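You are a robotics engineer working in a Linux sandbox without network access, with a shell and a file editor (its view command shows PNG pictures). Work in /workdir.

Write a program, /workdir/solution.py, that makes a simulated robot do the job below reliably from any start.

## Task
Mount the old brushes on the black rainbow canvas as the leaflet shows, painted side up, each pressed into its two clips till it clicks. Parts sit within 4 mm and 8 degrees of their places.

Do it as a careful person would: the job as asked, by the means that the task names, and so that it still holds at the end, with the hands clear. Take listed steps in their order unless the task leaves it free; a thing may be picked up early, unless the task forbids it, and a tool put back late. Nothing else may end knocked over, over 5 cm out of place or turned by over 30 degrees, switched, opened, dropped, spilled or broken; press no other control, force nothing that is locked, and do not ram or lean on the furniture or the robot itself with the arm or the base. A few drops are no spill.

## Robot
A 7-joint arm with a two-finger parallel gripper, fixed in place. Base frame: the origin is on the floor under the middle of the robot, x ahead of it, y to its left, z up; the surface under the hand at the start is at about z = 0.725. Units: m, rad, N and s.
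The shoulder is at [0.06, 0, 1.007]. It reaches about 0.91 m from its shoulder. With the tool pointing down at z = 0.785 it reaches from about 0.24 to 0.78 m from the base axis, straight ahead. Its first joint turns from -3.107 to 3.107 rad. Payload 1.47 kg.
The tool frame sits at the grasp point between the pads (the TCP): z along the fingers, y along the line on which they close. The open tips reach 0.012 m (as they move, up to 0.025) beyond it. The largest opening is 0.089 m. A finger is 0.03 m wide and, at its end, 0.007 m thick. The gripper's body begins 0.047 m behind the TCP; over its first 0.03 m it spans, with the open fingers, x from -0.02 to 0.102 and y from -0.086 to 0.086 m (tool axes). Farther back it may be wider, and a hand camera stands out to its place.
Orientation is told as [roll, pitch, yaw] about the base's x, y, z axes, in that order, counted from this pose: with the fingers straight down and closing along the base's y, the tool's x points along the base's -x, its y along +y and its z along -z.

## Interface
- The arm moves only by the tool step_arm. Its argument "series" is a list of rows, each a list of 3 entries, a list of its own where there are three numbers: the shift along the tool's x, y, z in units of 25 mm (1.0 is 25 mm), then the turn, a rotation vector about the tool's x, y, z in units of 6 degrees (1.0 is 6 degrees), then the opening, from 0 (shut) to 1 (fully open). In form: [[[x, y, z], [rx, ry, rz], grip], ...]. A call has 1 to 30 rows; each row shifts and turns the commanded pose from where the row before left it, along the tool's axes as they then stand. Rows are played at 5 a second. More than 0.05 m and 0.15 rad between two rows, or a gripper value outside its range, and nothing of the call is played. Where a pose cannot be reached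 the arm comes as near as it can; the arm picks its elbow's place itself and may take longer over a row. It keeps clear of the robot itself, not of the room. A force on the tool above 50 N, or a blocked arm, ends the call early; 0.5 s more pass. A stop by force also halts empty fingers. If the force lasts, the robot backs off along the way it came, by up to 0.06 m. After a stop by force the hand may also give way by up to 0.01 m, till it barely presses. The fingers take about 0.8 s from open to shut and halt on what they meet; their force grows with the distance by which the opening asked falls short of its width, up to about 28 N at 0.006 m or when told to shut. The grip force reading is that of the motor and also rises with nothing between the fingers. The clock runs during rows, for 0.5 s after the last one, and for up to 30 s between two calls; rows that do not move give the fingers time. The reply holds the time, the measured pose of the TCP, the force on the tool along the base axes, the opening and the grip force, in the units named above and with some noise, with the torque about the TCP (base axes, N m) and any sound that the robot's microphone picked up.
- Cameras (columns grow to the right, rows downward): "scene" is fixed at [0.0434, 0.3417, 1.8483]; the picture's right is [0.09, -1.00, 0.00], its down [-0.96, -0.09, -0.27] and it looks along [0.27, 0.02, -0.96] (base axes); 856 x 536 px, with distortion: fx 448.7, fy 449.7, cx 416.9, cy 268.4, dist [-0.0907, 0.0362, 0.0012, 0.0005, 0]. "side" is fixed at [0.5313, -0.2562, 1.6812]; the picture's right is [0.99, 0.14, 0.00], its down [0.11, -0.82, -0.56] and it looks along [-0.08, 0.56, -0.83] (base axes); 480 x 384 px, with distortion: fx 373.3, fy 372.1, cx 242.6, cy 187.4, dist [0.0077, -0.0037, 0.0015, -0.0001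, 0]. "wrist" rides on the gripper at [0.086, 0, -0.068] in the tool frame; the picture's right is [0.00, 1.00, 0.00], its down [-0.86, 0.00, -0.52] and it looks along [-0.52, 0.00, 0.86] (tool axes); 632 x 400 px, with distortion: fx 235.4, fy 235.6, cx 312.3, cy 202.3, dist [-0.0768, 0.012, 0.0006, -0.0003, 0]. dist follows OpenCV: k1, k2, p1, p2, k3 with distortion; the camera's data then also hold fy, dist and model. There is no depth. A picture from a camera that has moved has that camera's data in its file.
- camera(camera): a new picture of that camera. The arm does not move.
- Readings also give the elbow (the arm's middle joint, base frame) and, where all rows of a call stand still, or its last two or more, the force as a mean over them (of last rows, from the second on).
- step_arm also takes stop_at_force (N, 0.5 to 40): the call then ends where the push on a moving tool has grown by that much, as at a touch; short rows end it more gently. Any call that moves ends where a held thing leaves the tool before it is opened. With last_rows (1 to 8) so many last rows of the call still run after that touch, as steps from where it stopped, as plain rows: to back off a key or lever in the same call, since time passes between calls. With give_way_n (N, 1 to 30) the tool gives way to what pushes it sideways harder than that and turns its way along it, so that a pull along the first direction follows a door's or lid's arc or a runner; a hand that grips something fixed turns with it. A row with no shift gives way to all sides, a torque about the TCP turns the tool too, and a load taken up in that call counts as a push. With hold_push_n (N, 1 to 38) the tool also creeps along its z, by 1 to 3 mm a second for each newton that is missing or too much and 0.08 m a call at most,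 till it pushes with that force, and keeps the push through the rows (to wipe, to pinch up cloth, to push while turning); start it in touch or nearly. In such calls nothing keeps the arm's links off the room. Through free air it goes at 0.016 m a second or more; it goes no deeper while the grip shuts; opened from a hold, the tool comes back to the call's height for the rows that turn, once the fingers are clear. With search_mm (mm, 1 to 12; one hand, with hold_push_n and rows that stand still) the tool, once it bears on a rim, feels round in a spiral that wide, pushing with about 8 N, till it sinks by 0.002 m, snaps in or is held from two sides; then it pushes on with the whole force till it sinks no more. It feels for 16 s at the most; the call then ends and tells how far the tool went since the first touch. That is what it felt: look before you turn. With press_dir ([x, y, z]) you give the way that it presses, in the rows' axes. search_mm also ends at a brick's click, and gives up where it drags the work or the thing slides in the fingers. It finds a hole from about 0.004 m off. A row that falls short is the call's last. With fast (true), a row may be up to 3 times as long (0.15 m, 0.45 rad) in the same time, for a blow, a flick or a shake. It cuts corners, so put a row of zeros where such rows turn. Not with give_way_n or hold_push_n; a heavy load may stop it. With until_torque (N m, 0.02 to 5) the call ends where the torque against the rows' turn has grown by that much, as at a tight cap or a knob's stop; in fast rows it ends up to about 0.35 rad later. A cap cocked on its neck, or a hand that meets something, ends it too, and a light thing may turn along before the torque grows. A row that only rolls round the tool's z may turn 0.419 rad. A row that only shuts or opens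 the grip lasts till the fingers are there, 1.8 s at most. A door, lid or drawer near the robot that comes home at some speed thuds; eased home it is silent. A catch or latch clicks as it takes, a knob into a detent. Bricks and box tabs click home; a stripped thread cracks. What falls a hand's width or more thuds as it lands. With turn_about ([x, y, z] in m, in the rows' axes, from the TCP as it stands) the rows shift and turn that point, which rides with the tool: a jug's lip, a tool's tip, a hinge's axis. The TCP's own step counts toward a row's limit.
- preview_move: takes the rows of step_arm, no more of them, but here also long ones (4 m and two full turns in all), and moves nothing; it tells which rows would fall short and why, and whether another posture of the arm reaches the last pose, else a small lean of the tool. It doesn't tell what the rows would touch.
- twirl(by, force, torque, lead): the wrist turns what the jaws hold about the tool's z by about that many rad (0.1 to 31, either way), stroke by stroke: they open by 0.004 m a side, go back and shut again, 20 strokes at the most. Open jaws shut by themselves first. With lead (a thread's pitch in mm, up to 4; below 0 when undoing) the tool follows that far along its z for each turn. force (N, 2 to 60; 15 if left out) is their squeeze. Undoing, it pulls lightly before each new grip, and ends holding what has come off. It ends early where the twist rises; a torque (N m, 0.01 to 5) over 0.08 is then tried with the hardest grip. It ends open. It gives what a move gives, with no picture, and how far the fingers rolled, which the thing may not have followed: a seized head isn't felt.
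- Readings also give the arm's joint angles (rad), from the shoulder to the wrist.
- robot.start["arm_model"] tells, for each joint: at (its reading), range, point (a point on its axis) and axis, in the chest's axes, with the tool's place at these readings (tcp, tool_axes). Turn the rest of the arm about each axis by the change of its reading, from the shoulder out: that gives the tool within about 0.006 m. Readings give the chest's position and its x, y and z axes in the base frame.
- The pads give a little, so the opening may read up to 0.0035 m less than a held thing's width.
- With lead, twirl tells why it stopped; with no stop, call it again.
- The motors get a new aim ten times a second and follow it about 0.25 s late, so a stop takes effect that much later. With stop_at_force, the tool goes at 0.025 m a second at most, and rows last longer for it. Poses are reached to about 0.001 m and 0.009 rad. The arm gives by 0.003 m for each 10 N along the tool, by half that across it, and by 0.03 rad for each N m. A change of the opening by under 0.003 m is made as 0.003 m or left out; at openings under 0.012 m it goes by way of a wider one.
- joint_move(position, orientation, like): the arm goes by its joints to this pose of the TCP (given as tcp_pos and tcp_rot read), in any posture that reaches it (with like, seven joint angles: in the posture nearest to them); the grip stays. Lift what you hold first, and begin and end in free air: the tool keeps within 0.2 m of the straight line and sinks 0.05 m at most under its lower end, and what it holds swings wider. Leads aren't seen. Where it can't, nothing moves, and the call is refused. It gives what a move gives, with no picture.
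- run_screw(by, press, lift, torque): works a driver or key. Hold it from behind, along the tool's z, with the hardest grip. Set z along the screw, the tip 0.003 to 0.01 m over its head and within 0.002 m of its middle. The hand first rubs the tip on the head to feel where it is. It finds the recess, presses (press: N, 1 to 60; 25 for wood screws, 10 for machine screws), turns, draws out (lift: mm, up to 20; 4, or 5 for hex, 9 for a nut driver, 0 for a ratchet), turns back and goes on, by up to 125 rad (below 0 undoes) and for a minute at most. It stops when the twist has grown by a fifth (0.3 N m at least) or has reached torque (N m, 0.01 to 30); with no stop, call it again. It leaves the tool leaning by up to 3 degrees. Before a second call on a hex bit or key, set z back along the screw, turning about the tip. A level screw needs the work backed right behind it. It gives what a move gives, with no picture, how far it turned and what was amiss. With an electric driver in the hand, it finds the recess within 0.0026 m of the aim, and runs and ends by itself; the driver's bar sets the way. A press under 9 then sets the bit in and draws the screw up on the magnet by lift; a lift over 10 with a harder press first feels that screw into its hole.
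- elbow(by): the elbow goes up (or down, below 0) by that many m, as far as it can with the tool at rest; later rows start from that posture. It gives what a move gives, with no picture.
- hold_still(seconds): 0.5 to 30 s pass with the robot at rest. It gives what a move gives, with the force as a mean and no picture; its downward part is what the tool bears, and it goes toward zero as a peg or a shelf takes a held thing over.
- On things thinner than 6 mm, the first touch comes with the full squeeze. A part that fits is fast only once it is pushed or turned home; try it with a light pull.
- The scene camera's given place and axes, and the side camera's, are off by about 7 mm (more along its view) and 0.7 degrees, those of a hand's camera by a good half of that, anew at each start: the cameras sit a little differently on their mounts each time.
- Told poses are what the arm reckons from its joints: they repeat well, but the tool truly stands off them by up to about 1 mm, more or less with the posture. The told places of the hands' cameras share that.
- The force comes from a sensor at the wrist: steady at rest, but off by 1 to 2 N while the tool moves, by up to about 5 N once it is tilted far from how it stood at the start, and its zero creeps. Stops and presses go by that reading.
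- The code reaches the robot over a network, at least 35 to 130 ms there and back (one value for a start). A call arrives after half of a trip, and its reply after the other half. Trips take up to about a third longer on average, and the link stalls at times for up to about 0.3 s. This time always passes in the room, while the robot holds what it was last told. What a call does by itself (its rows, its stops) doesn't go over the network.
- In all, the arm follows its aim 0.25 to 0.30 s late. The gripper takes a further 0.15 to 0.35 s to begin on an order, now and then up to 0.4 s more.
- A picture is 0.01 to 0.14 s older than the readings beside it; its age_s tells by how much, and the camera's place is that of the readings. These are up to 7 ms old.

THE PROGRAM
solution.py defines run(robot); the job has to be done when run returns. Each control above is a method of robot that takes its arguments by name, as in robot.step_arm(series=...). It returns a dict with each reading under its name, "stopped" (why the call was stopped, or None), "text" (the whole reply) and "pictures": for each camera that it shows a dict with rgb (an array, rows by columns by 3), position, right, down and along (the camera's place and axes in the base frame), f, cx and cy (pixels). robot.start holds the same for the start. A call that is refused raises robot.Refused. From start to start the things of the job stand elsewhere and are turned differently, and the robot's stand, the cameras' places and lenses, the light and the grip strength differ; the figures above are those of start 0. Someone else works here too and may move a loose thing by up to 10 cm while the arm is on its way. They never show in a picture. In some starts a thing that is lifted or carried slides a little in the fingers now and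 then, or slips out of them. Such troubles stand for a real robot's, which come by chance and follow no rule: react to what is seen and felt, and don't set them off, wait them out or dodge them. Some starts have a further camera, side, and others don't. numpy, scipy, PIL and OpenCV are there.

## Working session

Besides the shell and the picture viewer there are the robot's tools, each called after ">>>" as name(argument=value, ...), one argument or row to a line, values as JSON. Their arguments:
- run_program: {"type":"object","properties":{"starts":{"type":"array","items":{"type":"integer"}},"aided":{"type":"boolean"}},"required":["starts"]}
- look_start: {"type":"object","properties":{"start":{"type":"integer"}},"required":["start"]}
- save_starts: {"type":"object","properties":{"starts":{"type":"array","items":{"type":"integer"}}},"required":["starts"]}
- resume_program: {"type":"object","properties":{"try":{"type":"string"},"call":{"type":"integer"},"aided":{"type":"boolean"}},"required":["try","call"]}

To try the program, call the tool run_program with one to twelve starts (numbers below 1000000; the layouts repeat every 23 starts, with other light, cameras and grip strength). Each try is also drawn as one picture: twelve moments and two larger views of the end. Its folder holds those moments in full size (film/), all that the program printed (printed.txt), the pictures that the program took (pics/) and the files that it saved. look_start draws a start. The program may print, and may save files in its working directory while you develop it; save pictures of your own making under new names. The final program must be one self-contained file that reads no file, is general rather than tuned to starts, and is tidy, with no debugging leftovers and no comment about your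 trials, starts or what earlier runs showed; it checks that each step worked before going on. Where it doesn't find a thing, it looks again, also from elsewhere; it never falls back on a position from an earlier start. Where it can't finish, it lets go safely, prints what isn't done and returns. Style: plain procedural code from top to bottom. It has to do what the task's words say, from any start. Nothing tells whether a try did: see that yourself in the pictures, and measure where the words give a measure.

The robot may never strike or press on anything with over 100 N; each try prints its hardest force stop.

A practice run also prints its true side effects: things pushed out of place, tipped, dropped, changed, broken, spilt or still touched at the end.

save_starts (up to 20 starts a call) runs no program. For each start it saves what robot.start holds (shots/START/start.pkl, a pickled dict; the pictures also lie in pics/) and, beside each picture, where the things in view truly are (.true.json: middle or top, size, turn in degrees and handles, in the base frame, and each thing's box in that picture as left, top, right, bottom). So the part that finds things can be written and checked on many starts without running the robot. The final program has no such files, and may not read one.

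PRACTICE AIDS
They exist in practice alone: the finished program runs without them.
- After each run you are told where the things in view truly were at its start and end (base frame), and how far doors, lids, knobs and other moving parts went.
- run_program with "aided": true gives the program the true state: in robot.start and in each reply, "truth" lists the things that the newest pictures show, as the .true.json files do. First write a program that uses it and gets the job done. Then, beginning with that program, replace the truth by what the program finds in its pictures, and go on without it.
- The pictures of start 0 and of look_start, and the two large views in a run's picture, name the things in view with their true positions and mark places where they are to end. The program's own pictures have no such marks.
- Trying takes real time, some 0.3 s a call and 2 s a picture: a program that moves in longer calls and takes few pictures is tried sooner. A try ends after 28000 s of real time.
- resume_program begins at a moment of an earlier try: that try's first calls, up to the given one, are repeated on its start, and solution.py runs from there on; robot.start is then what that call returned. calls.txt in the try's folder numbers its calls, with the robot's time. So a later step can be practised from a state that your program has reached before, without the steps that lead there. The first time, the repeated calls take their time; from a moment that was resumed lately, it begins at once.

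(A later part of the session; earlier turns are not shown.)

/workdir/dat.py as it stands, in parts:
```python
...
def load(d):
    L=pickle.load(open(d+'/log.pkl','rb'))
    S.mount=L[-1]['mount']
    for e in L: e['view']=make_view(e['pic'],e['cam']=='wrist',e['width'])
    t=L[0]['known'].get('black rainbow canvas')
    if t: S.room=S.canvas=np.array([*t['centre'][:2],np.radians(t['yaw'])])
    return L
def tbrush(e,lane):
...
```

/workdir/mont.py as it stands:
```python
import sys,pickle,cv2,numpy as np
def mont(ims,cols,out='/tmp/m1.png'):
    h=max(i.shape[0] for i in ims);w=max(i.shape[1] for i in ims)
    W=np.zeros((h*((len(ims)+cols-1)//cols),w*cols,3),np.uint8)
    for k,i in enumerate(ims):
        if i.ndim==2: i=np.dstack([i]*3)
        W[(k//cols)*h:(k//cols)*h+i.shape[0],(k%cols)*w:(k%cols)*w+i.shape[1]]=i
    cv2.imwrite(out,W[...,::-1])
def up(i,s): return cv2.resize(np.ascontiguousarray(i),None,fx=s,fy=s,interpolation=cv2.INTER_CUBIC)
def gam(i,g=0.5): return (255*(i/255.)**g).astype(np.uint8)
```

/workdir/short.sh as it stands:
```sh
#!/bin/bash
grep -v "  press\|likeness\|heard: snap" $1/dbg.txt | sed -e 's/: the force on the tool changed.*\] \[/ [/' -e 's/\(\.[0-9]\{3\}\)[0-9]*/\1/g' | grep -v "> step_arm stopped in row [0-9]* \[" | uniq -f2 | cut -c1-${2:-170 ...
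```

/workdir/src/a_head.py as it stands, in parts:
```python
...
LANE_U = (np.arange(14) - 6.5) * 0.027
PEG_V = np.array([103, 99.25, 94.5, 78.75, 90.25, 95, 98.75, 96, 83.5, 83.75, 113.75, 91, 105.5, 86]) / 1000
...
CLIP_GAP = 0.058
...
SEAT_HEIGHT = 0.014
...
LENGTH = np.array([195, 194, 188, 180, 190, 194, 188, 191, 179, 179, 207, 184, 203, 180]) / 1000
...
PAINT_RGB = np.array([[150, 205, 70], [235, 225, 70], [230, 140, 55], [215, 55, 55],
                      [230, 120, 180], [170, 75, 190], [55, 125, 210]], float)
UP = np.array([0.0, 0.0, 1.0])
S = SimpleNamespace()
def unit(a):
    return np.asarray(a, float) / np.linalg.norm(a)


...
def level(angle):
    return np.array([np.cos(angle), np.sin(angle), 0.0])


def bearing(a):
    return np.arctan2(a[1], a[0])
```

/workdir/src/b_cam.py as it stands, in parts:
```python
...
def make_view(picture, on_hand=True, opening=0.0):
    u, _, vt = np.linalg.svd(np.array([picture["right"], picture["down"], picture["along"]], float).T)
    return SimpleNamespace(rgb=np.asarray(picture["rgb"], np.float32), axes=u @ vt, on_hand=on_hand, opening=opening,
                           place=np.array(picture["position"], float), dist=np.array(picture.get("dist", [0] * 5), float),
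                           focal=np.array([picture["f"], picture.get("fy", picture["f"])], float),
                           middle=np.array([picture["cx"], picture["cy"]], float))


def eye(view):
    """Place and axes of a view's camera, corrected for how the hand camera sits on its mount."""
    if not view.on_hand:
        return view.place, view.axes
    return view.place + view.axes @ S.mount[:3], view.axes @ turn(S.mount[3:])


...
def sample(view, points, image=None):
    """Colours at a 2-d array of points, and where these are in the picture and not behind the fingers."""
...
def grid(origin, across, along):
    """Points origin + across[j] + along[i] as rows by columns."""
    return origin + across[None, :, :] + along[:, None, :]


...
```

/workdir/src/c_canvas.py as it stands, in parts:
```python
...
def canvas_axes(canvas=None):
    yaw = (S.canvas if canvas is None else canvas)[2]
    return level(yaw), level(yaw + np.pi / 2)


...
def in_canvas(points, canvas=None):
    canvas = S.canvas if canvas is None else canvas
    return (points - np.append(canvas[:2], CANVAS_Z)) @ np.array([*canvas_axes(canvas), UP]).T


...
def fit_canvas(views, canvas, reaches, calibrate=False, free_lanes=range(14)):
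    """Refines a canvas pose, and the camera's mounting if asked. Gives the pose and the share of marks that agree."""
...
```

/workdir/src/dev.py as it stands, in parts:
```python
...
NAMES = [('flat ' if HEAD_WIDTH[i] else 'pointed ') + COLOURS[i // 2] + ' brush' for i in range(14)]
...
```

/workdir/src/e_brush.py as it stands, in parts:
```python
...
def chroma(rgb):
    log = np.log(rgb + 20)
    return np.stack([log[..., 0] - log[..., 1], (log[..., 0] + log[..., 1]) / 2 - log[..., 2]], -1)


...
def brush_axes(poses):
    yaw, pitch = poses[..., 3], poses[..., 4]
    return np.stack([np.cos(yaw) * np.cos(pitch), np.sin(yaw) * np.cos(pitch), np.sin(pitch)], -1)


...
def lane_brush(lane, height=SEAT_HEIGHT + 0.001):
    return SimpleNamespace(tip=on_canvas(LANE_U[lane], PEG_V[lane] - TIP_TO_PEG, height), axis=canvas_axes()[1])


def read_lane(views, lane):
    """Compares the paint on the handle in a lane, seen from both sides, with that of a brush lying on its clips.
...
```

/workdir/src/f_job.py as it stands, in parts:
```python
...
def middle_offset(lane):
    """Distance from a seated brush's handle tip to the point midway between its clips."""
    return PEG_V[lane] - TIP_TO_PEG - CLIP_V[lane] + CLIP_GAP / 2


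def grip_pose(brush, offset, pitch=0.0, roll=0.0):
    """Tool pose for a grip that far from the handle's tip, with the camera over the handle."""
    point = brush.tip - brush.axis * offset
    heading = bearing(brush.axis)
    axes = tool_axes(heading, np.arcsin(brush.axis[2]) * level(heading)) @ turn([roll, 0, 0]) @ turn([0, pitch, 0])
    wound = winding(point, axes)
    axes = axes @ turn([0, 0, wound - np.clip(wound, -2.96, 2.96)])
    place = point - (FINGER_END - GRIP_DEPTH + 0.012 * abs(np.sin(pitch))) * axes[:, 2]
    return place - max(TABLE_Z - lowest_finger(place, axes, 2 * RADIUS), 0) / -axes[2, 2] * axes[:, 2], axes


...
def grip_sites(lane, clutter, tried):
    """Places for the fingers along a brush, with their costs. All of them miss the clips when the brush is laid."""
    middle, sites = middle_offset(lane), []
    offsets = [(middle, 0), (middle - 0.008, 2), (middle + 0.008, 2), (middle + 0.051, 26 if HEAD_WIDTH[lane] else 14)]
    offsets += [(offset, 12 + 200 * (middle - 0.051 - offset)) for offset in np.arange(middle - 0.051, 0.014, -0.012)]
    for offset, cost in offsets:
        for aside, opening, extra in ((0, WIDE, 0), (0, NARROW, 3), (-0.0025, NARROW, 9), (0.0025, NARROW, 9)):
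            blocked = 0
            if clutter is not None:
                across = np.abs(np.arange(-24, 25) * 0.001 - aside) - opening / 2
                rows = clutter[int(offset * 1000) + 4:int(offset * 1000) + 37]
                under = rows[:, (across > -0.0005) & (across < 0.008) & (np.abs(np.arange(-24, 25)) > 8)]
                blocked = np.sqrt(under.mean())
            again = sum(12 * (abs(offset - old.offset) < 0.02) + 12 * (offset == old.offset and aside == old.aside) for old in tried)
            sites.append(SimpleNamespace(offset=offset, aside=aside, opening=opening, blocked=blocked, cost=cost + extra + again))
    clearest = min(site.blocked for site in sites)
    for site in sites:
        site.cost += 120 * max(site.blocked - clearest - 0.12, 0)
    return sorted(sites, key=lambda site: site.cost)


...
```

View /tmp/m1.png

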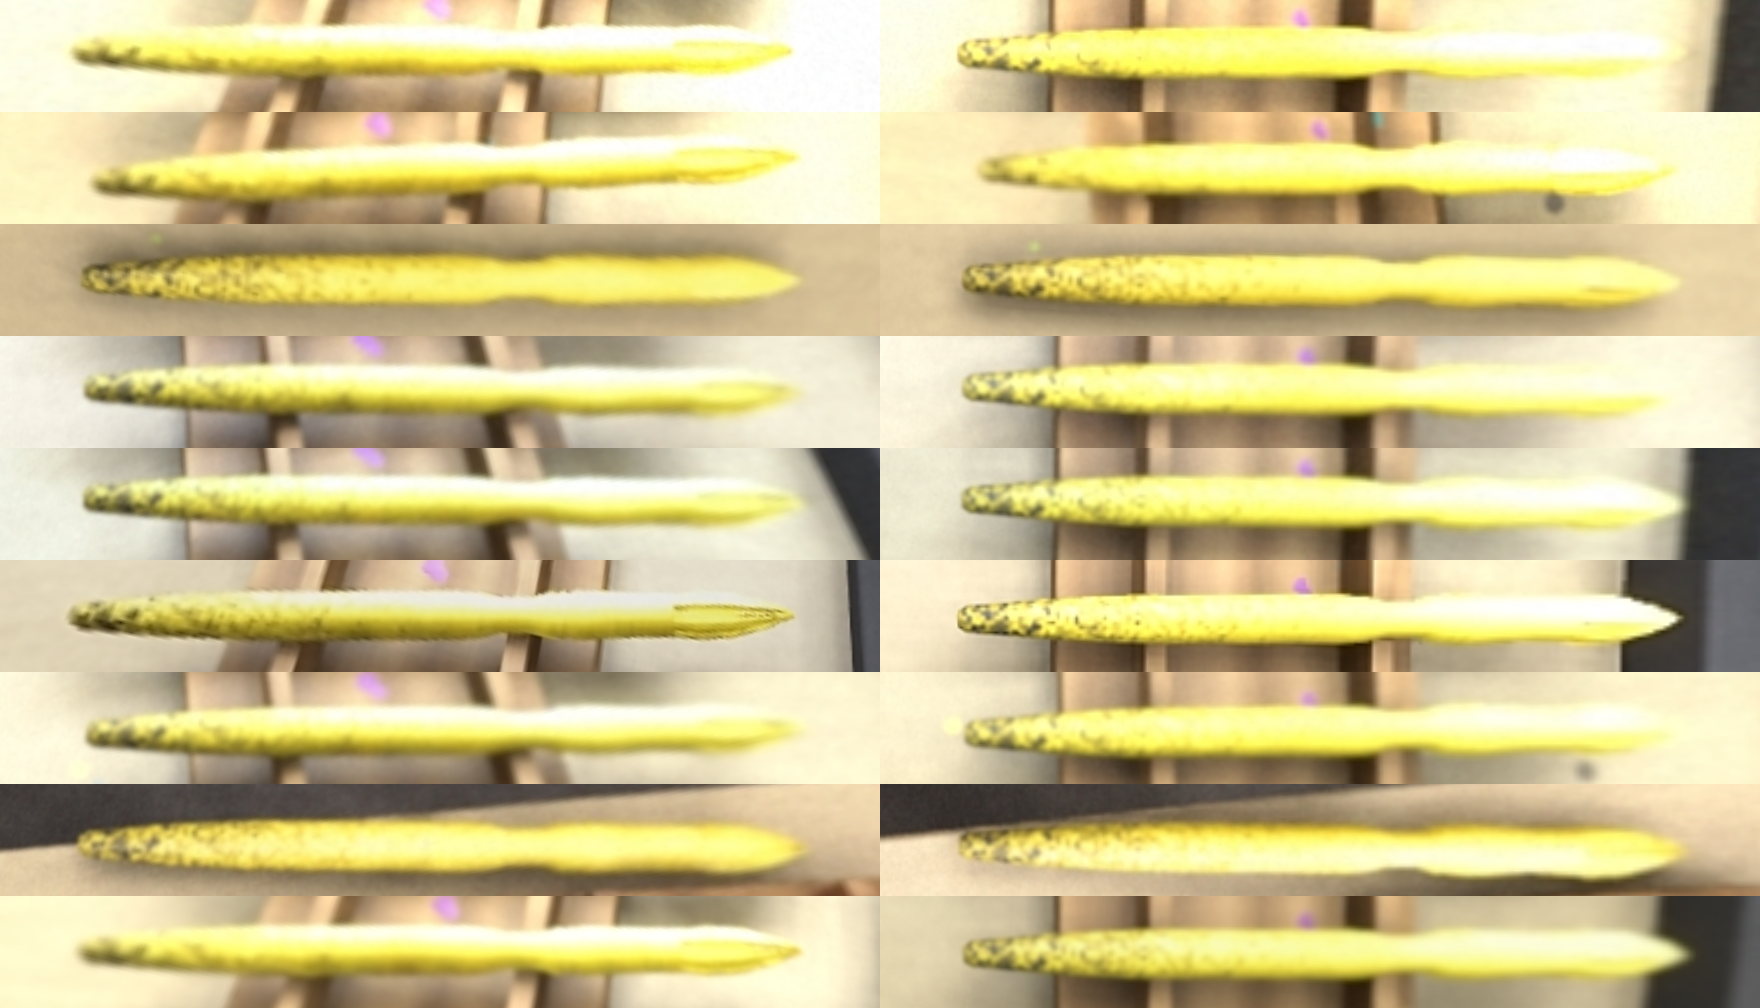

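```bash
cd /workdir && cat > v27.py <<'E'
from dat import *
# collects close views with true poses in one file
out=[]
for d in sorted(glob.glob('runs/01[0136]_*')):
    try: L=load(d)
    except Exception as e: print(d,e);continue
    if not L[0]['known']: continue
    S.room=S.canvas=np.array([*L[0]['known']['black rainbow canvas']['centre'][:2],np.radians(L[0]['known']['black rainbow canvas']['yaw'])])
    seen=set()
    for i,e in enumerate(L):
        k=e['tag'][1]
        if e['tag'][0]=='side' and i+1<len(L) and L[i+1]['tag']==('hover',k) and k not in seen:
            seen.add(k);b=tbrush(e,k);mid=b.tip-b.axis*LENGTH[k]/2
            out.append(dict(run=d[5:],lane=k,mount=S.mount,pose=np.array([*mid,bearing(b.axis),np.arcsin(b.axis[2])]),tilt=b.tilt,pics=[(x['pic'],x['width']) for x in (e,L[i+1])],canvas=S.canvas))
    print(d,len(seen),end='; ')
pickle.dump(out,open('close.pkl','wb'));print(len(out))
E
python v27.py
cat > v28.py <<'E'
from dat import *
C=pickle.load(open('close.pkl','rb'));rng=np.random.default_rng(0)
def cues(views,lane,pose):
    along=LENGTH[lane]/2-np.arange(0.004,0.034,0.0005);res=[]
    for view in views:
        side=level(pose[3]+np.pi/2);r=[]
        for sign in (1,-1):
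            rgb,seen=sample(view,grid(pose[:3],np.outer(sign*along,brush_axes(pose)),np.outer(np.linspace(-0.0015,0.0015,5),side)))
            g=np.log(rgb.max(-1)+10); m=np.log(rgb.mean(-1)+10)
            hp=g-cv2.GaussianBlur(g,(25,1),4)
            r.append([g.mean(),np.log(np.abs(hp).mean()+0.004),np.linalg.norm(chroma(rgb),axis=-1).mean(),g[:,:24].mean()-g[:,36:].mean(),seen.mean()])
        r=np.array(r);res.append([r[1,0]-r[0,0],r[0,1]-r[1,1],r[1,2]-r[0,2],r[1,3]-r[0,3],r[:,4].min()])
    return np.array(res)
R=[]
for c in C:
    S.mount=c['mount'];views=[make_view(p,True,w) for p,w in c['pics']]
    pose=c['pose']+rng.normal(0,1,5)*[0.0005,0.0005,0.0003,0,0]
    R.append(cues(views,c['lane'],pose))
R=np.array(R);ln=np.array([c['lane'] for c in C])
for k in range(14):
    r=R[ln==k].reshape(-1,5);r=r[r[:,4]>0.9]
    print(k,len(r),'dark',np.percentile(r[:,0],[0,10,50]).round(2),'tex',np.percentile(r[:,1],[0,10,50]).round(2),'chr',np.percentile(r[:,2],[0,10,50]).round(2),'ramp',np.percentile(r[:,3],[0,10,50]).round(2))
for c,r in zip(C,R):
    if (r[:,0]<0.08).any() or (r[:,1]<0.1).any(): print(c['run'],c['lane'],c['tilt'],r.round(2).tolist())
E
python v28.py
```

```text
runs/010_start0 14; runs/010_start13 14; runs/011_start1 14; runs/011_start16 14; runs/011_start17 14; runs/011_start18 14; runs/011_start20 14; runs/011_start4 14; runs/011_start8 14; runs/011_start9 14; runs/013_start0 2; runs/013_start1 2; runs/013_start17 2; runs/013_start18 2; runs/013_start20 1; runs/013_start4 2; runs/013_start9 2; runs/016_start25 14; runs/016_start27 4; runs/016_start32 4; runs/016_start34 14; runs/016_start35 14; runs/016_start36 14; runs/016_start39 14; runs/016_start40 14; runs/016_start41 Ran out of input
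runs/016_start42 14; 259
0 37 dark [0.34 0.61 0.78] tex [2.2  2.33 2.6 ] chr [-0.11 -0.03  0.18] ramp [0.02 0.17 0.26]
1 35 dark [0.46 0.51 0.7 ] tex [1.78 2.06 2.55] chr [0.02 0.08 0.2 ] ramp [0.12 0.29 0.34]
2 36 dark [0.2  0.32 0.49] tex [2.48 2.58 2.74] chr [-0.45 -0.37 -0.15] ramp [0.21 0.26 0.36]
3 40 dark [-0.01  0.07  0.16] tex [0.75 1.53 2.25] chr [-0.53 -0.39 -0.1 ] ramp [0.05 0.12 0.19]
4 29 dark [-0.05  0.3   0.41] tex [0.45 1.72 1.91] chr [-0.03  0.1   0.28] ramp [0.03 0.21 0.27]
5 33 dark [0.46 0.59 0.83] tex [1.88 2.06 2.51] chr [-0.15 -0.02  0.22] ramp [-0.05  0.21  0.33]
6 34 dark [-0.53  0.38  0.73] tex [-1.52  2.1   2.29] chr [-0.27 -0.08  0.17] ramp [-0.65  0.19  0.34]
7 33 dark [0.3  0.34 0.6 ] tex [1.36 1.77 2.07] chr [0.05 0.13 0.34] ramp [-0.42  0.19  0.3 ]
8 35 dark [0.15 0.21 0.34] tex [2.03 2.3  2.61] chr [-0.36 -0.31 -0.15] ramp [0.04 0.18 0.26]
9 38 dark [-1.06 -0.8   0.16] tex [-1.53  1.23  1.98] chr [-0.36 -0.23 -0.14] ramp [-0.4  -0.09  0.19]
10 33 dark [0.12 0.51 0.71] tex [0.49 1.55 1.77] chr [0.02 0.26 0.29] ramp [-0.07  0.07  0.16]
11 34 dark [0.31 0.36 0.46] tex [1.33 1.73 1.98] chr [-0.02  0.06  0.14] ramp [-0.75  0.16  0.24]
12 30 dark [-0.06  0.14  0.79] tex [0.39 0.67 1.41] chr [0.16 0.25 0.37] ramp [-0.28 -0.12  0.24]
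13 35 dark [0.12 0.23 0.39] tex [1.8  1.94 2.27] chr [-0.06 -0.02  0.11] ramp [0.08 0.18 0.23]
011_start1 6 14 [[-0.53, -1.51, 0.09, 0.69, 1.0], [0.49, 2.28, -0.08, -0.65, 1.0]]
011_start16 9 0 [[0.29, 2.16, -0.19, 0.28, 1.0], [0.06, 2.11, -0.22, 0.07, 1.0]]
011_start20 3 0 [[0.05, 1.44, -0.03, 0.05, 1.0], [0.1, 2.23, -0.34, 0.14, 1.0]]
011_start20 9 180 [[-1.06, 0.74, -0.33, -0.07, 1.0], [-0.86, 1.51, -0.2, -0.2, 1.0]]
011_start8 9 135 [[-0.99, 1.41, -0.3, -0.17, 1.0], [-0.8, -1.53, 0.01, 0.03, 1.0]]
011_start9 3 2 [[-0.01, 1.31, 0.47, 0.22, 1.0], [0.19, 2.48, -0.39, 0.22, 1.0]]
013_start1 6 14 [[-0.48, -1.52, 0.04, -0.65, 1.0], [0.69, 2.17, -0.27, -0.01, 1.0]]
013_start20 9 180 [[-0.8, 0.68, -0.36, -0.16, 1.0], [-0.45, 1.39, -0.22, -0.4, 1.0]]
016_start25 3 0 [[0.19, 2.26, 0.0, 0.24, 1.0], [0.07, 2.2, -0.25, 0.13, 1.0]]
016_start25 9 0 [[0.1, 1.71, -0.06, 0.19, 1.0], [0.07, 1.56, -0.09, 0.11, 1.0]]
016_start27 3 0 [[0.18, 1.95, -0.23, 0.31, 1.0], [0.05, 1.99, -0.45, 0.09, 1.0]]
016_start32 3 2 [[0.01, 0.75, 0.26, 0.08, 1.0], [0.07, 1.54, -0.53, 0.14, 1.0]]
016_start35 4 14 [[-0.05, 0.45, 0.28, 0.03, 1.0], [0.41, 2.05, 0.44, 0.27, 1.0]]
016_start39 12 88 [[0.72, 0.42, 0.16, 0.21, 1.0], [0.02, -0.49, 0.07, -0.66, 0.0]]
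016_start40 12 3 [[-0.06, 0.48, 0.36, -0.11, 1.0], [0.11, 1.43, 0.26, -0.21, 1.0]]
016_start42 3 0 [[0.24, 1.37, -0.08, 0.24, 1.0], [0.08, 2.45, -0.39, 0.1, 1.0]]
```

```bash
cd /workdir && for s in 25 34 35 36 39 40 42; do echo == $s; grep -B3 -A3 "slid " runs/016_start$s/dbg.txt | grep "slid\|likeness\|in hand\|laid" | cut -c1-100; grep "MOVED\|left the tool\|OFF\|thud\|limit" runs/016_start$s/dbg.txt | cut -c1-130 | head -8; grep -c "loose" runs/016_start$s/dbg.txt;  grep "final" runs/016_start$s/dbg.txt | awk '{printf "%.2f ", $5}'; echo; done; grep -A3 "^\[400 612" runs/016_start27/dbg.txt | cut -c1-200; grep -h likeness runs/016_start{25,34,35,36,39,40,42}/dbg.txt | awk '{print $4}' | sort -n | head -20 | tr '\n' ' '
```

```text
== 25
1
0.46 0.47 0.36 0.34 0.60 0.57 0.46 0.44 0.04 0.02 0.43 0.36 0.28 0.28 
== 34
[306 427]   truth in hand carry [ 0.706 -0.209 -0.198] 8
[306 427]   likeness 0.7285 480
[306 427]   slid [0. 0. 0.] 0.7285
[308 431] laid False [-0.752  0.488  0.6  ] [-0.2  0.3  0.2] 0.012 [ 0.431  0.525  0.272  1.936 -0.2
1
0.49 0.46 0.36 0.35 0.60 0.57 0.49 0.52 0.04 0.02 0.42 0.41 0.30 0.32 
== 35
[140 202]   truth in hand carry [0.273 0.306 0.764] 30
[140 202]   likeness -0.2111 678
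[140 202]   slid [  4.3  -2.  120. ] 0.6613
[142 207] laid True [ 0.161 -0.119 -1.642] [ 1.   1.3 -0.7] 0.0125 [ 0.271  0.649  0.742  1.899 -0.2
[136 198] MOVED black rainbow canvas [0.435, 0.265, 0.744] [0.33, 0.308, 0.744] -48.0 -60.0 ('carry', 4)
[136 198] MOVED flat green brush [0.317, 0.395, 0.757] [0.244, 0.461, 0.757] -48.0 -60.0 ('carry', 4)
[136 198] MOVED pointed green brush [0.333, 0.372, 0.757] [0.254, 0.435, 0.757] -48.0 -60.0 ('carry', 4)
[136 198] MOVED flat yellow brush [0.35, 0.352, 0.757] [0.266, 0.411, 0.757] -48.0 -60.0 ('carry', 4)
[136 198] MOVED pointed yellow brush [0.359, 0.324, 0.757] [0.269, 0.382, 0.757] -48.0 -61.0 ('carry', 4)
[376 499]   > OFF [-2.818  0.783  1.07 ] [0.974, 0.681, 0.326, 1.503, -0.236, 0.995, -1.054] [0.6, -0.4, 0.2]
1
0.52 0.49 0.44 0.44 0.61 0.60 0.45 0.49 0.09 0.09 0.51 0.43 0.38 0.39 
== 36
[164 244]   truth in hand carry [0.666 0.786 1.027] 22
[164 244]   likeness 0.6865 803
[164 244]   slid [ -1.9   0.  -60. ] 0.7092
[166 249] laid True [ 0.323 -0.403 -1.756] [-0.3  0.7  0.4] 0.0123 [ 0.243  0.738  0.731  1.744 -0.3
[349 488]   truth in hand carry [0.204 0.138 0.173] 1
[349 488]   likeness 0.8496 868
[349 488]   slid [0. 0. 0.] 0.8496
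[351 493] laid False [-0.307 -0.433  0.036] [-0.1 -0.2  0.3] 0.012 [-0.192  0.56   0.721  2.128 -0.6
1
0.51 0.49 0.40 0.41 0.61 0.61 0.54 0.52 0.05 0.05 0.44 0.39 0.31 0.32 
== 39
[365 548]   truth in hand carry [-1.873  0.01  -0.171] 20
[365 548]   likeness 0.6931 868
[365 548]   slid [0. 0. 0.] 0.6931
[367 551] laid False [ 0.119  0.443 -1.139] [1.2 0.8 1.4] 0.0123 [-0.026  0.508  0.548  1.984 -0.56 
[523 764]   truth in hand carry [-0.785  0.919  0.205] 89
[523 764]   likeness 0.8496 868
[523 764]   slid [0. 0. 0.] 0.8496
[525 769] laid True [-0.327 -0.271  0.466] [-0.4  1.   0.5] 0.012 [-0.759  0.56   0.918  2.321 -0.78
[572 834]   truth in hand carry [ 0.013 -0.127  1.623] 8
[572 834]   likeness 0.4815 274
[572 834]   slid [ -6.2   0.  200. ] 0.5465
[574 837] laid True [ 0.21  -0.605 -5.067] [-0.5  0.5  0.4] 0.012 [ 0.246  0.553  0.061  1.85  -0.05
[339 490] MOVED pointed purple brush [0.827, 0.122, 0.731] [0.855, 0.167, 0.731] 46.0 47.0 ('hover', 10)
2
0.51 0.49 0.41 0.42 0.50 0.50 0.53 0.51 0.07 0.06 0.45 0.43 0.32 0.37 
== 40
1
0.58 0.62 0.54 0.53 0.63 0.66 0.59 0.58 0.13 0.13 0.53 0.51 0.44 0.48 
== 42
[291 426]   truth in hand carry [-0.027 -0.431 -1.092] 8
[291 426]   likeness 0.4025 768
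[291 426]   slid [-0.6  0.  10. ] 0.9645
[293 430] laid False [-0.206 -1.078  1.294] [-0.4  0.4 -0.8] 0.012 [-0.269  0.374  0.276  2.176 -0.1
[29 65]   > step_arm stopped in row 12: the held thing left the tool; the commanded pose is ['stopped in row 12: the held thing le
[31 68] MOVED flat green brush [0.451, 0.415, 0.749] [0.521, 0.204, 0.76] -13.0 -86.0 ('survey', 0)
2
0.55 0.58 0.59 0.57 0.56 0.57 0.64 0.61 0.13 0.12 0.54 0.53 0.47 0.52 
[400 612] shut 0.0119 [ 0.3 -0.6  0. ] [-0.356  0.21   0.639]
[401 612]   truth in hand shut [-63.569  27.859  -0.355] 68
[404 614] MOVED black rainbow canvas [0.435, 0.256, 0.744] [0.435, 0.221, 0.772] -47.0 -46.0 ('carry', 3)
[404 614] MOVED flat green brush [0.316, 0.385, 0.757] [0.316, 0.345, 0.809] -47.0 -46.0 ('carry', 3)
-0.2111 0.4025 0.4211 0.4815 0.6865 0.6931 0.7285 0.8496 0.8496 0.9203 0.9223 0.9231 0.9238 0.9345 0.9393 0.942 0.9438 0.9465 0.9481 0.9509 
```

```bash
cd /workdir && for s in 39 42 35; do echo == $s; ./short.sh runs/016_start$s 130 | grep -v "truth in hand\|leaflet\|final\|joint_move" | awk '{b=b $0 "\n"; n++} /LANE/{ if(n>14) printf "%s", b; b=""; n=0}' | grep -v "track.* 0\.[89]" | head -120; done | cut -c1-125 | sed -e 's/, cost=/ c/; s/grip (offset=/grip /; s/, aside=/ a/; s/, opening=/ o/; s/, blocked=/ b/; s/, pitch=/ p/; s/, roll=/ r/' | awk '{ if ($3=="down"||$3=="laid") print $1,$2,$3,$4,$5,$6,$7,$8,$9; else print}' | head -150
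```

```text
== 39
[47 86] side 0.804 -0.075 -0.105 err [ 2.  -2.5 -0.4] z0.748 p-0.4 t0
[49 88] hover 0.743 err [ 1.8 -1.5  0. ] z0.749 p0.0 t0
[49 88] grip (0.145) a0 o0.021 b(0.0) c(14.0) p(0.0) r(0.0))
[51 92] down short 0.1 low 19.6 err [
[52 94] shut 0.012 [0.3 0.  0.1] [ 0.402 -0.389 -0.2  ]
[58 102] laid True [-0.424 -0.449 -0.5 ] [0.
[62 107]   truth in lane [-0.763  0.705  1.   ] 0.0 1
[64 109] track [ 0.59  -0.097  2.062] 0.714
[64 109] inspect -22.5 0.0 0.914
[67 115] regrip 0.0 0.58 0.0 True 0.012 [1.328 0.297 0.3  ]
[74 126] regrip 0.0 0.0 0.0 True 0.012 [0.265 0.495 0.2  ]
[80 133]   truth in lane [0.651 0.68  0.   ] 0.0 45
[82 135] inspect 37.5 -0.5 0.923
[85 141] regrip 0.56 0.0 0.0 True 0.012 [0.754 0.034 0.268]
[91 148]   truth in lane [-0.069 -0.014  1.   ] 0.0 1
[93 150] track [ 1.368 -0.959  1.343] 0.687
[93 150] inspect -22.5 0.0 0.910
[99 157] pressed True False 12.2
[99 157] LANE 1 True
[232 340] side 0.920 -0.130 -0.112 err [ 2.2 -2.2 -1.2] z0.747 p-0.2 t0
[234 343] hover 0.840 err [ 1.7 -0.7  0. ] z0.749 p0.0 t0
[234 343] grip (0.083) a0 o0.021 b(0.045) c(2.0) p(0.0) r(0.0))
[236 347] down short 0.6 low 20.1 err [-0.149
[237 348] shut 0.012 [0.6 0.7 0.4] [-0.09   0.076 -0.6  ]
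[241 353] track [ 0.346 -0.116 -1.001] 0.790
[243 357] laid True [-0.499 -0.728 -0.2 ] [-0.2
[247 361]   truth in lane [0.566 0.311 1.   ] -1.0 1
[249 364] inspect 30.0 0.0 0.944
[252 369] regrip 0.56 0.0 0.0 True 0.012 [ 0.621  0.462 -0.119]
[258 378]   truth in lane [-0.153 -0.383  0.   ] 0.0 45
[260 380] inspect -45.0 0.5 0.937
[263 386] regrip 0.0 0.58 0.0 True 0.012 [0.254 0.255 0.2  ]
[270 397] regrip 0.0 0.0 0.0 True 0.012 [-0.032  0.535  1.   ]
[276 404]   truth in lane [-0.153 -0.383  1.   ] -1.0 1
[278 407] track [ 0.034  0.011 -0.253] 0.766
[278 407] inspect 15.0 0.0 0.959
[285 414] pressed True False 16.2
[285 414] LANE 7 True
[337 488] side 0.893 -0.187 -0.158 err [ 1.7 -3.1 -0.3] z0.730 p-0.1 t0
[339 490] MOVED pointed purple brush [0.827, 0.122, 0.731] [0.855, 0.167, 0.731] 46.0 47.0 ('hover', 10)
[339 490] hover 0.104 err [-20.1  77.8  47.5] z0.778 p-8.3 t0
[353 515] loose 1:0.42/-0.04 1:0.30/-0.13 3:0.37/-0.00 4:0.31/0.15 5:0.82/0.21 5:0.77/-0.16 5:0.34/0.11 6:0.92/0.29 6:0.84/-0
[355 532] side 0.887 -0.146 -0.164 err [ 2.1 -4.1  0.1] z0.731 p-0.2 t0
[357 534] hover 0.796 err [ 2.3 -2.8  0. ] z0.731 p0.0 t0
[357 534] grip (0.100) a0 o0.017 b(0.0) c(47.402) p(-0.209) r(-0.314))
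[359 540] down short 1.445 low 1.021 err [-0.966
[361 542] shut 0.012 [-0.4  0.6  4.2] [-0.469  0.497 -0.837]
[365 548]   slid [0. 0. 0.] 0.693
[367 551] laid False [ 0.119 0.443 -1.139] [1.2
[371 556]   truth in lane [ 0.337 -0.948  1.   ] 0.0 1
[373 558] track [-0.608  0.697 -0.633] 0.644
[373 558] inspect 22.5 1.5 0.941
[376 564] regrip 0.56 0.0 0.001 True 0.012 [-0.172 -0.072  0.334]
[382 571]   truth in lane [-0.358 -0.228  0.   ] 0.0 45
[384 574] track [0.253 0.497 2.516] 0.644
[384 574] inspect -45.0 0.0 0.919
[387 580] regrip 0.0 0.58 0.0 True 0.012 [-0.382 -0.243  0.6  ]
[394 591] regrip 0.0 0.0 0.0 True 0.012 [-0.036  0.258  0.5  ]
[400 600]   truth in lane [ 0.337 -0.948  1.   ] 0.0 1
[402 603] track [1.052 1.46  2.685] 0.649
[402 603] inspect 22.5 1.5 0.953
[411 612] pressed True False 26.3
[411 612] LANE 10 True
[413 616] side 0.824 0.202 0.214 err [-1.   0.9  1.8] z0.750 p-0.1 t0
[415 618] hover 0.835 err [-0.5  1.1  2.1] z0.751 p-0.7 t0
[415 618] grip (0.080) a0 o0.017 b(0.128) c(5.604) p(0.0) r(0.0))
[417 622] down short -0.793 low 20.504 err [0.156
[418 623] shut 0.012 [-0.2  0.6  0.1] [0.098 0.431 0.494]
[424 631] laid True [ 0.27 0.357 -4.195] [-0.4
[428 635]   truth in lane [ 0.03  -0.065  1.   ] 0.0 1
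[430 637] track [1.05  1.689 3.013] 0.631
[430 637] inspect 30.0 0.5 0.929
[433 643] regrip 0.56 0.0 0.0 True 0.012 [-0.234 -0.196 -0.768]
[439 650]   truth in lane [-0.665  0.655  0.   ] 0.0 45
[441 652] track [-0.246  0.372  0.672] 0.657
[441 652] inspect -45.0 0.5 0.919
[444 658] regrip 0.0 0.58 0.0 True 0.012 [-0.259 -0.157  0.   ]
[451 669] regrip 0.0 0.0 0.0 True 0.012 [ 0.375 -0.07   0.9  ]
[457 676]   truth in lane [0.054 1.349 1.   ] 0.0 1
[459 678] inspect 30.0 0.5 0.932
[462 683] regrip 0.56 0.0 0.0 True 0.012 [0.051 0.526 0.431]
[468 691]   truth in lane [-0.665  0.655  0.   ] 0.0 45
[470 693] track [-0.123  0.509 -0.657] 0.666
[470 693] inspect -37.5 0.5 0.908
[483 705] pressed False False 42.4
[485 708]   truth in lane [-0.665  0.655  0.   ] 0.0 45
[487 710] track [-0.172  0.179  0.201] 0.626
[487 710] inspect -37.5 0.5 0.908
[490 717] regrip 0.0 0.58 0.0 True 0.012 [-0.233  0.281  0.8  ]
[497 728] regrip 0.0 0.0 0.0 True 0.012 [-0.019  0.216  0.5  ]
[503 735]   truth in lane [0.749 0.63  1.   ] 0.0 1
[505 738] track [-0.45   0.289  1.076] 0.710
[505 738] inspect 22.5 0.5 0.933
[512 746] pressed True False 17.2
[512 746] LANE 11 True
[514 749] side 0.950 -0.113 -0.081 err [-4.   5.  -3.8] z0.731 p0.1 t88
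[516 752] hover 0.815 err [-0.5  2.   1.3] z0.736 p-4.2 t88
[516 752] grip (0.103) a0 o0.021 b(0.015) c(6.283) p(0.314) r(0.0))
[518 756] down short -0.607 low 6.310 err [-0.751
[519 757] shut 0.012 [-0.2  0.6  0.4] [-0.696 -0.5    0.724]
[523 764]   slid [0. 0. 0.] 0.849
[525 769] laid True [-0.327 -0.271 0.466] [-0.4 1.
[529 772]   truth in lane [0.739 2.231 0.   ] 45.0 90
[531 774] track [-0.172  0.71  -1.322] 0.649
[531 774] inspect 97.5 -1.0 0.946
[534 780] regrip 0.56 0.0 -0.001 True 0.012 [-0.099  0.424 -0.449]
[541 792] regrip 0.56 0.0 0.0 True 0.012 [0.21  0.035 0.032]
[547 799]   truth in lane [-0.7    0.842  1.   ] 0.0 1
[549 802] inspect 22.5 0.0 0.937
[559 812] pressed True False 29.2
[559 812] LANE 12 True
[563 820] side 0.933 0.158 0.285 err [-3.2 -2.5  7.7] z0.750 p-3.9 t10
[565 822] hover 0.878 err [-0.9  0.9  1.5] z0.744 p-9.4 t10
[565 822] grip (0.033) a0 o0.021 b(0.026) c(12.0) p(0.0) r(0.0))
[567 827] down short -1.468 low 1.936 err [-0.367
[568 828] shut 0.012 [-0.5  0.1  0.1] [-0.334  0.057  1.666]
[572 834]   slid [ -6.2   0.  200. ] 0.546
[574 837] laid True [ 0.21 -0.605 -5.067] [-0.5
[578 841]   truth in lane [0.456 1.278 1.   ] 0.0 1
[580 843] inspect -30.0 0.5 0.908
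== 42
[19 32] canvas [ 0.533  0.028 -1.546] 0.928 [ 1.649  1.383  0.466  2.891  1.872 -0.763]
[19 32] loose 0:0.82/0.10 0:0.79/-0.10 1:0.58/0.11 1:0.52/-0.11 2:0.84/0.09 2:0.65/-0.22 3:0.94/0.18 3:0.93/-0.13 3:0.33/0.05
[21 53] side 0.830 0.072 0.097 err [-2.3 -0.2  0.7] z0.749 p-0.0 t0
[23 55] hover 0.730 err [-1.4 -1.1  0. ] z0.749 p0.0 t0
[23 55] grip (0.091) a0 o0.021 b(0.0) c(2.0) p(0.0) r(0.0))
[25 59] down short 0.3 low 19.700 err [
[26 61] shut 0.012 [-0.1 -0.2  0.5] [ 0.563  0.021 -0.3  ]
[29 65]   > step_arm stopped in row 12: the held thing left the tool; the commanded pose is ['stopped in row 12: the held thi
[31 68] MOVED flat green brush [0.451, 0.415, 0.749] [0.521, 0.204, 0.76] -13.0 -86.0 ('survey', 0)
[43 85] loose 0:0.78/-0.10 0:0.61/0.01 1:0.57/0.06 1:0.52/-0.12 2:0.85/0.11 2:0.66/-0.21 3:0.94/0.18 3:0.93/-0.14 3:0.31/0.03
[47 107] side 0.667 -0.037 0.009 err [ 2.1 -2.7  5.4] z0.765 p-3.1 t34
[49 108] hover 0.582 err [ 1.  -1.4  3. ] z0.763 p-4.9 t34
[49 108] grip (0.099) a0 o0.021 b(0.0) c(0.0) p(0.0) r(0.0))
[51 112] down short -0.364 low 31.967 err [-0.312
[52 114] shut 0.012 [-0.3  2.2  0.6] [-0.607 -0.497  0.189]
[58 119] laid True [ 0.191 -0.59 -2.091] [0.4
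[62 124]   truth in lane [ 0.422 -3.145  0.   ] 1.0 45
[64 126] inspect -37.5 1.5 0.939
[67 131] regrip 0.0 0.58 0.001 True 0.012 [-0.257  0.001  0.4  ]
[74 143] regrip 0.0 0.0 0.0 True 0.012 [0.436 0.259 1.5  ]
[80 150]   truth in lane [-0.56  -2.128  1.   ] 0.0 1
[82 152] inspect 7.5 0.5 0.948
[89 160] pressed True False 14.5
[89 160] LANE 0 True
[226 338] side 0.912 0.099 0.183 err [-1.9  0.   1.1] z0.750 p0.7 t0
[228 340] hover 0.847 err [-1.  -0.7  0. ] z0.749 p0.0 t0
[228 340] grip (0.084) a0 o0.021 b(0.027) c(2.0) p(0.0) r(0.0))
[230 345] down short -0.6 low 18.847 err [0.042
```

```bash
cd /workdir && cat > v29.py <<'E'
from dat import *
out=[]
for d in sorted(glob.glob('runs/01[36]_*')):
    try: L=load(d)
    except Exception as e: print(d,e);continue
    i=0;n=0
    while i+1<len(L):
        e=L[i]
        if e['tag'][0]=='lane' and L[i+1]['tag']==e['tag']:
            k=e['tag'][1];K=L[i+1]['known'];t=K[NAMES[k]];c=K['black rainbow canvas'];tc=np.array([*c['centre'][:2],np.radians(c['yaw'])])
            o=(in_canvas(np.array(t['centre']),tc)-[LANE_U[k],PEG_V[k]-0.0053-LENGTH[k]/2,SEAT_HEIGHT])*1000
            out.append(dict(run=d[5:],lane=k,mount=e['mount'],canvas=e['canvas'],tc=tc,tilt=t['tilt'],yaw=(t['yaw']-c['yaw']+90)%360-90,off=o,call=e['call'],pics=[(x['pic'],x['width']) for x in (e,L[i+1])]));i+=2;n+=1
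        else: i+=1
    print(d[5:],n,(L[-1]['mount']*1000).round(1),end='; ')
pickle.dump(out,open('lanes.pkl','wb'));print(len(out))
E
python v29.py; grep -h "\] canvas" runs/016_start{25,34,35,36,39,40,42}/dbg.txt; for s in 25 34 35 36 39 40 42; do grep "track" runs/016_start$s/dbg.txt | awk '{print $NF}' | sort -n | awk '{a[NR]=$1} END{print a[1],a[2],a[int(NR/4)],a[int(NR/2)],a[NR]}'; done
cat > v30.py <<'E'
from dat import *
C=pickle.load(open('lanes.pkl','rb'))
sel=[c for c in C if c['run']==sys.argv[1] and c['call'] in map(int,sys.argv[2].split(','))]
mont([p['rgb'] for c in sel for p,w in c['pics']],2)
print([(c['lane'],c['call'],c['tilt']) for c in C if c['run']==sys.argv[1]])
E
python v30.py 016_start39 428,439
```

```text
013_start0 4 [ 2.3 -1.8 -2.5  1.5 -4.8 -5.7]; 013_start1 2 [-2.6  0.2 -0.8 -1.6  1.4  0.8]; 013_start17 2 [-4.6  2.1 -4.2  1.5  4.9 -2.6]; 013_start18 3 [  2.4  -6.  -10.3  -1.3   1.7   2.9]; 013_start20 3 [ 0.8 -1.4  3.8  5.1 -4.  -7.5]; 013_start4 1 [ 4.9  4.2 -9.   1.5 -2.  -6.3]; 013_start9 3 [ 1.4  0.6 -1.4 -4.3  1.2  5.6]; 016_start25 14 [ 2.4  0.6 -6.2  2.5  1.7 -0.5]; 016_start27 11 [-1.5 -0.7 -1.2 -1.3 -1.4 -0.7]; 016_start32 12 [-0.6 -1.5 -1.8 -2.9 -3.7 -7.4]; 016_start34 15 [-1.  -1.8  0.1 -1.2  1.  -8.4]; 016_start35 17 [ 2.2  0.4 -3.5  0.2 -5.2 -3.9]; 016_start36 14 [-1.2 -0.9 -4.8 -2.5  4.4 -4.1]; 016_start39 29 [ 0.6 -3.1  1.7 -5.9  1.3  5.1]; 016_start40 14 [-3.8  1.2 -7.9  6.1  4.5 -1.9]; runs/016_start41 Ran out of input
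016_start42 19 [ 1.6  1.4  0.5  2.9  1.9 -0.8]; 163
[18 31] canvas [ 0.443 -0.113 -1.498] 0.9215 [ 2.398  0.65  -6.247  2.481  1.699 -0.508]
[18 31] canvas [ 0.378  0.374 -0.761] 0.9367 [-1.04  -1.776  0.077 -1.191  0.977 -8.412]
[19 31] canvas [ 0.433  0.263 -0.823] 0.9318 [ 2.215  0.358 -3.536  0.205 -5.221 -3.894]
[18 32] canvas [ 0.412  0.39  -0.744] 0.9276 [-1.156 -0.868 -4.801 -2.454  4.436 -4.138]
[19 32] canvas [ 0.431  0.251 -0.772] 0.9084 [ 0.586 -3.113  1.741 -5.93   1.321  5.057]
[18 32] canvas [ 0.455  0.037 -1.574] 0.9169 [-3.804  1.18  -7.872  6.094  4.518 -1.892]
[19 32] canvas [ 0.533  0.028 -1.546] 0.9289 [ 1.649  1.383  0.466  2.891  1.872 -0.763]
0.848 0.8626 0.8912 0.9409 1.0
0.8291 0.8298 0.8889 0.9375 1.0
0.0 0.0 0.8693 0.9286 0.9912
0.6933 0.8103 0.8725 0.9239 1.0
0.6207 0.6261 0.6878 0.7902 0.9882
0.8281 0.8403 0.8679 0.9459 0.9912
0.7414 0.7812 0.8636 0.9267 1.0
[(0, 36, 1), (1, 62, 1), (1, 80, 45), (1, 91, 1), (2, 116, 1), (3, 142, 1), (4, 170, 1), (5, 197, 1), (6, 224, 1), (7, 247, 1), (7, 258, 45), (7, 276, 1), (8, 302, 1), (9, 329, 1), (10, 371, 1), (10, 382, 45), (10, 400, 1), (11, 428, 1), (11, 439, 45), (11, 457, 1), (11, 468, 45), (11, 485, 45), (11, 503, 1), (12, 529, 90), (12, 547, 1), (13, 578, 1), (13, 596, 45), (13, 607, 1), (13, 625, 1)]
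```

View /tmp/m1.png

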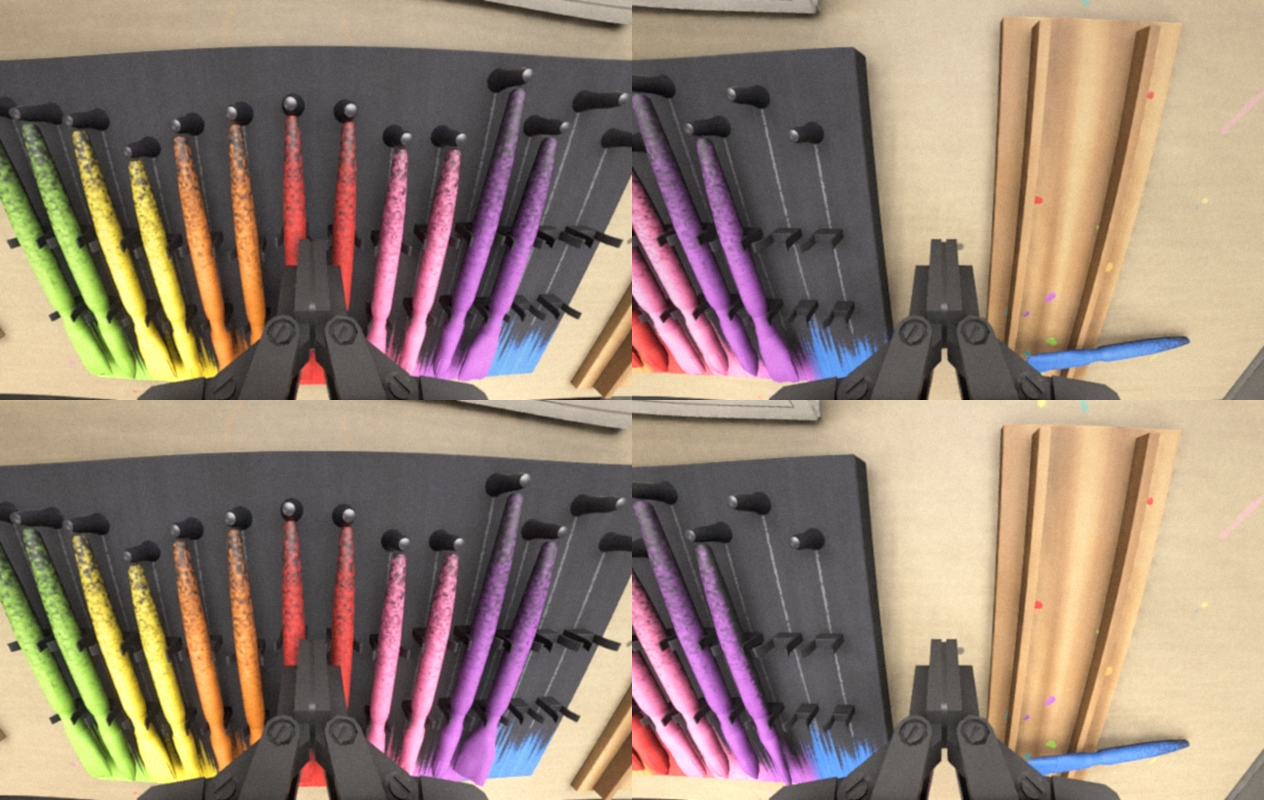

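```bash
cd /workdir && cat > v31.py <<'E'
from dat import *
C=pickle.load(open('lanes.pkl','rb'))
P=[]
for c in C:
    S.mount=c['mount'];views=[make_view(p,True,w) for p,w in c['pics']];lane=c['lane']
    free=range(lane+1,14) if '016' in c['run'] else [k for k in range(14) if k!=lane]
    S.canvas,share=fit_canvas(views,c['canvas'],[0.005,0.003],free_lanes=free);c['fit']=S.canvas;c['share']=share
    c['own']=[fit_canvas([v],S.canvas,[0.003],free_lanes=free) for v in views]
    brush, tint = lane_brush(lane), unit(PAINT_RGB[lane // 2] - PAINT_RGB[lane // 2].mean())
    along, across = np.arange(-0.008, LENGTH[lane] - 0.082, 0.0005), np.arange(-0.011, 0.0111, 0.00025)
    shaft = (along > 0.03) & (np.abs(along - middle_offset(lane) + CLIP_GAP / 2) > 0.009)
    row=[];c['rgb']=[]
    for view in views:
        sight = in_canvas(eye(view)[0]) - in_canvas(brush.tip)
        slant = np.arctan2(sight[0], sight[2])
        side = np.cos(slant) * canvas_axes()[0] - np.sin(slant) * UP
        rgb = sample(view, grid(brush.tip, np.outer(across, side), -np.outer(along, brush.axis)))[0]
        c['rgb'].append(rgb)
        paint = rgb @ tint / (rgb.mean(-1) + 60)
        paint -= np.median(paint[:6]); p=paint[shaft].mean(0)
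        top=np.percentile(p[np.abs(across)<0.006],70);core=np.abs(across)<0.009
        on=np.flatnonzero((p>0.35*top)&core)
        row+=[across[on[0]]*1000,across[on[-1]]*1000] if len(on) else [0,0]
    c['edges']=row;c['read']=read_lane(views,lane)
pickle.dump(C,open('lanes2.pkl','wb'))
E
python v31.py; cat > v32.py <<'E'
from dat import *
C=pickle.load(open('lanes2.pkl','rb'))
for run in sorted({c['run'] for c in C}):
    cs=[c for c in C if c['run']==run and c['tilt']<4 and abs(c['yaw'])<5]
    E=np.array([c['edges'] for c in cs]);dw=(E[:,1]-E[:,0])-(E[:,3]-E[:,2])
    print(run,'edges',E.mean(0).round(1),E.std(0).round(1),'dw',dw.min(),dw.max(),'roll',[int(np.degrees(c['read'][0])) for c in cs])
for c in C:
    if c['tilt']>=4 and abs(c['yaw'])<170:
        e=np.array(c['edges']);print(c['run'],c['lane'],'T',c['tilt'],e,'dw',round(e[1]-e[0]-e[3]+e[2],2),int(np.degrees(c['read'][0])),round(c['read'][2],2))
E
python v32.py
```

```text
013_start0 edges [-5.9  5.9 -6.1  6.5] [0.1 0.4 0.1 0.2] dw -1.25 -0.5 roll [0, 7]
013_start1 edges [-6.5  5.3 -5.6  6.4] [0.  0.  0.1 0.1] dw -0.25 -0.25 roll [0, 0]
013_start17 edges [-5.9  6.1 -6.5  6.1] [0.1 0.1 0.2 0.1] dw -0.75 -0.5 roll [0, 7]
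013_start18 edges [-5.9  6.4 -6.6  5.6] [0.4 0.1 0.4 0.1] dw -0.25 0.25 roll [-7, 7]
013_start20 edges [-5.5  6.  -5.5  6.3] [0. 0. 0. 0.] dw -0.25 -0.25 roll [7]
013_start4 edges [-6.7  5.3 -6.2  6. ] [0. 0. 0. 0.] dw -0.25 -0.25 roll [0]
013_start9 edges [-6.1  5.4 -5.5  6.5] [0.1 0.4 0.  0. ] dw -0.75 -0.25 roll [0, 0]
016_start25 edges [-5.9  5.9 -6.8  6.5] [0.3 0.9 0.4 0.4] dw -4.7500000000000036 -0.5 roll [0, 14, 14, 0, 0, 0, 7, 7, 0, 0, 7, 0, 14, 14]
016_start27 edges [-6.   5.8 -6.5  6.3] [0.  0.2 0.  0.1] dw -1.5 -0.75 roll [0, 0, 0]
016_start32 edges [-5.9  5.8 -7.7  5.9] [0.1 0.4 0.8 0.1] dw -2.7500000000000036 -1.0 roll [0, 7, 0]
016_start34 edges [-5.8  6.  -6.9  6. ] [0.2 0.2 0.3 0.3] dw -1.7500000000000018 -0.5 roll [7, 7, 7, 0, 0, 0, 0, -7, 0, 0, 0, 7, 7, 14]
016_start35 edges [-5.8  6.2 -6.7  6.2] [0.2 0.3 0.3 0.3] dw -2.0 -0.25 roll [7, 7, 7, 7, 0, 14, 14, 7, 0, 0, 7, 7, 0, 7]
016_start36 edges [-5.7  6.2 -7.1  6.2] [0.3 0.2 0.7 0.5] dw -3.7500000000000036 -0.5 roll [7, 14, 14, 0, 7, 0, 0, 14, 7, -14, -14, 7, 14, 7]
016_start39 edges [-5.4  6.2 -7.7  5.2] [0.6 0.7 0.7 0.7] dw -3.0000000000000018 -0.5 roll [-14, -22, -22, 0, -7, -14, -14, -14, 29, 14, 14, 14, 22, 22, 29, 29, 22, 22, -29, -29, -37]
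016_start40 edges [-5.7  6.3 -6.   6.7] [0.2 0.2 0.3 0.3] dw -1.0000000000000018 -0.25 roll [0, 14, 7, 7, 7, 7, 0, 7, 0, 0, 7, 7, 14, 14]
016_start42 edges [-5.5  6.2 -6.8  5.9] [0.3 0.4 0.7 0.2] dw -3.0000000000000036 0.0 roll [7, 14, 14, 7, 0, 7, 22, 7, 14, 0, 7, 0, 22, 14, 7, -7]
013_start0 9 T 45 [-6.5   6.   -6.25  5.5 ] dw 0.75 -22 0.97
013_start0 9 T 45 [-6.25  6.   -6.5   5.25] dw 0.5 -22 0.97
013_start18 8 T 22 [-4.5  7.5 -7.5  5.5] dw -1.0 29 0.92
013_start20 9 T 24 [-4.25  8.   -7.25  5.5 ] dw -0.5 29 0.93
013_start9 2 T 45 [-4.5   5.5  -5.75  6.75] dw -2.5 29 0.94
016_start32 2 T 45 [-4.    6.   -6.25  7.  ] dw -3.25 37 0.95
016_start34 12 T 26 [-3.5   7.25 -7.25  5.25] dw -1.75 37 0.9
016_start35 4 T 13 [-5.5   6.5  -8.25  4.75] dw -1.0 -22 0.93
016_start35 4 T 29 [-5.    6.5  -7.25  5.5 ] dw -1.25 22 0.94
016_start35 4 T 45 [-4.5  6.  -6.   7. ] dw -2.5 29 0.96
016_start39 1 T 45 [-4.    5.5  -7.5   5.25] dw -3.25 37 0.92
016_start39 7 T 45 [-5.75  6.25 -7.25  3.25] dw 1.5 -45 0.94
016_start39 10 T 45 [-5.    6.75 -6.75  3.  ] dw 2.0 -45 0.92
016_start39 11 T 45 [-5.25  6.5  -6.75  3.  ] dw 2.0 -45 0.92
016_start39 11 T 45 [-4.75  7.   -6.25  3.25] dw 2.25 -37 0.91
016_start39 11 T 45 [-4.75  7.   -6.5   3.25] dw 2.0 -37 0.91
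016_start39 12 T 90 [ 1.25  7.5  -5.75  6.25] dw -5.75 97 0.95
016_start39 13 T 45 [-4.    5.25 -7.75  4.5 ] dw -3.0 29 0.89
016_start42 0 T 45 [-5.75  6.   -9.    3.5 ] dw -0.75 -37 0.94
016_start42 6 T 45 [-6.25  5.5  -6.5   3.25] dw 2.0 -45 0.96
016_start42 11 T 45 [-6.25  5.5  -6.5   3.  ] dw 2.25 -45 0.96
```

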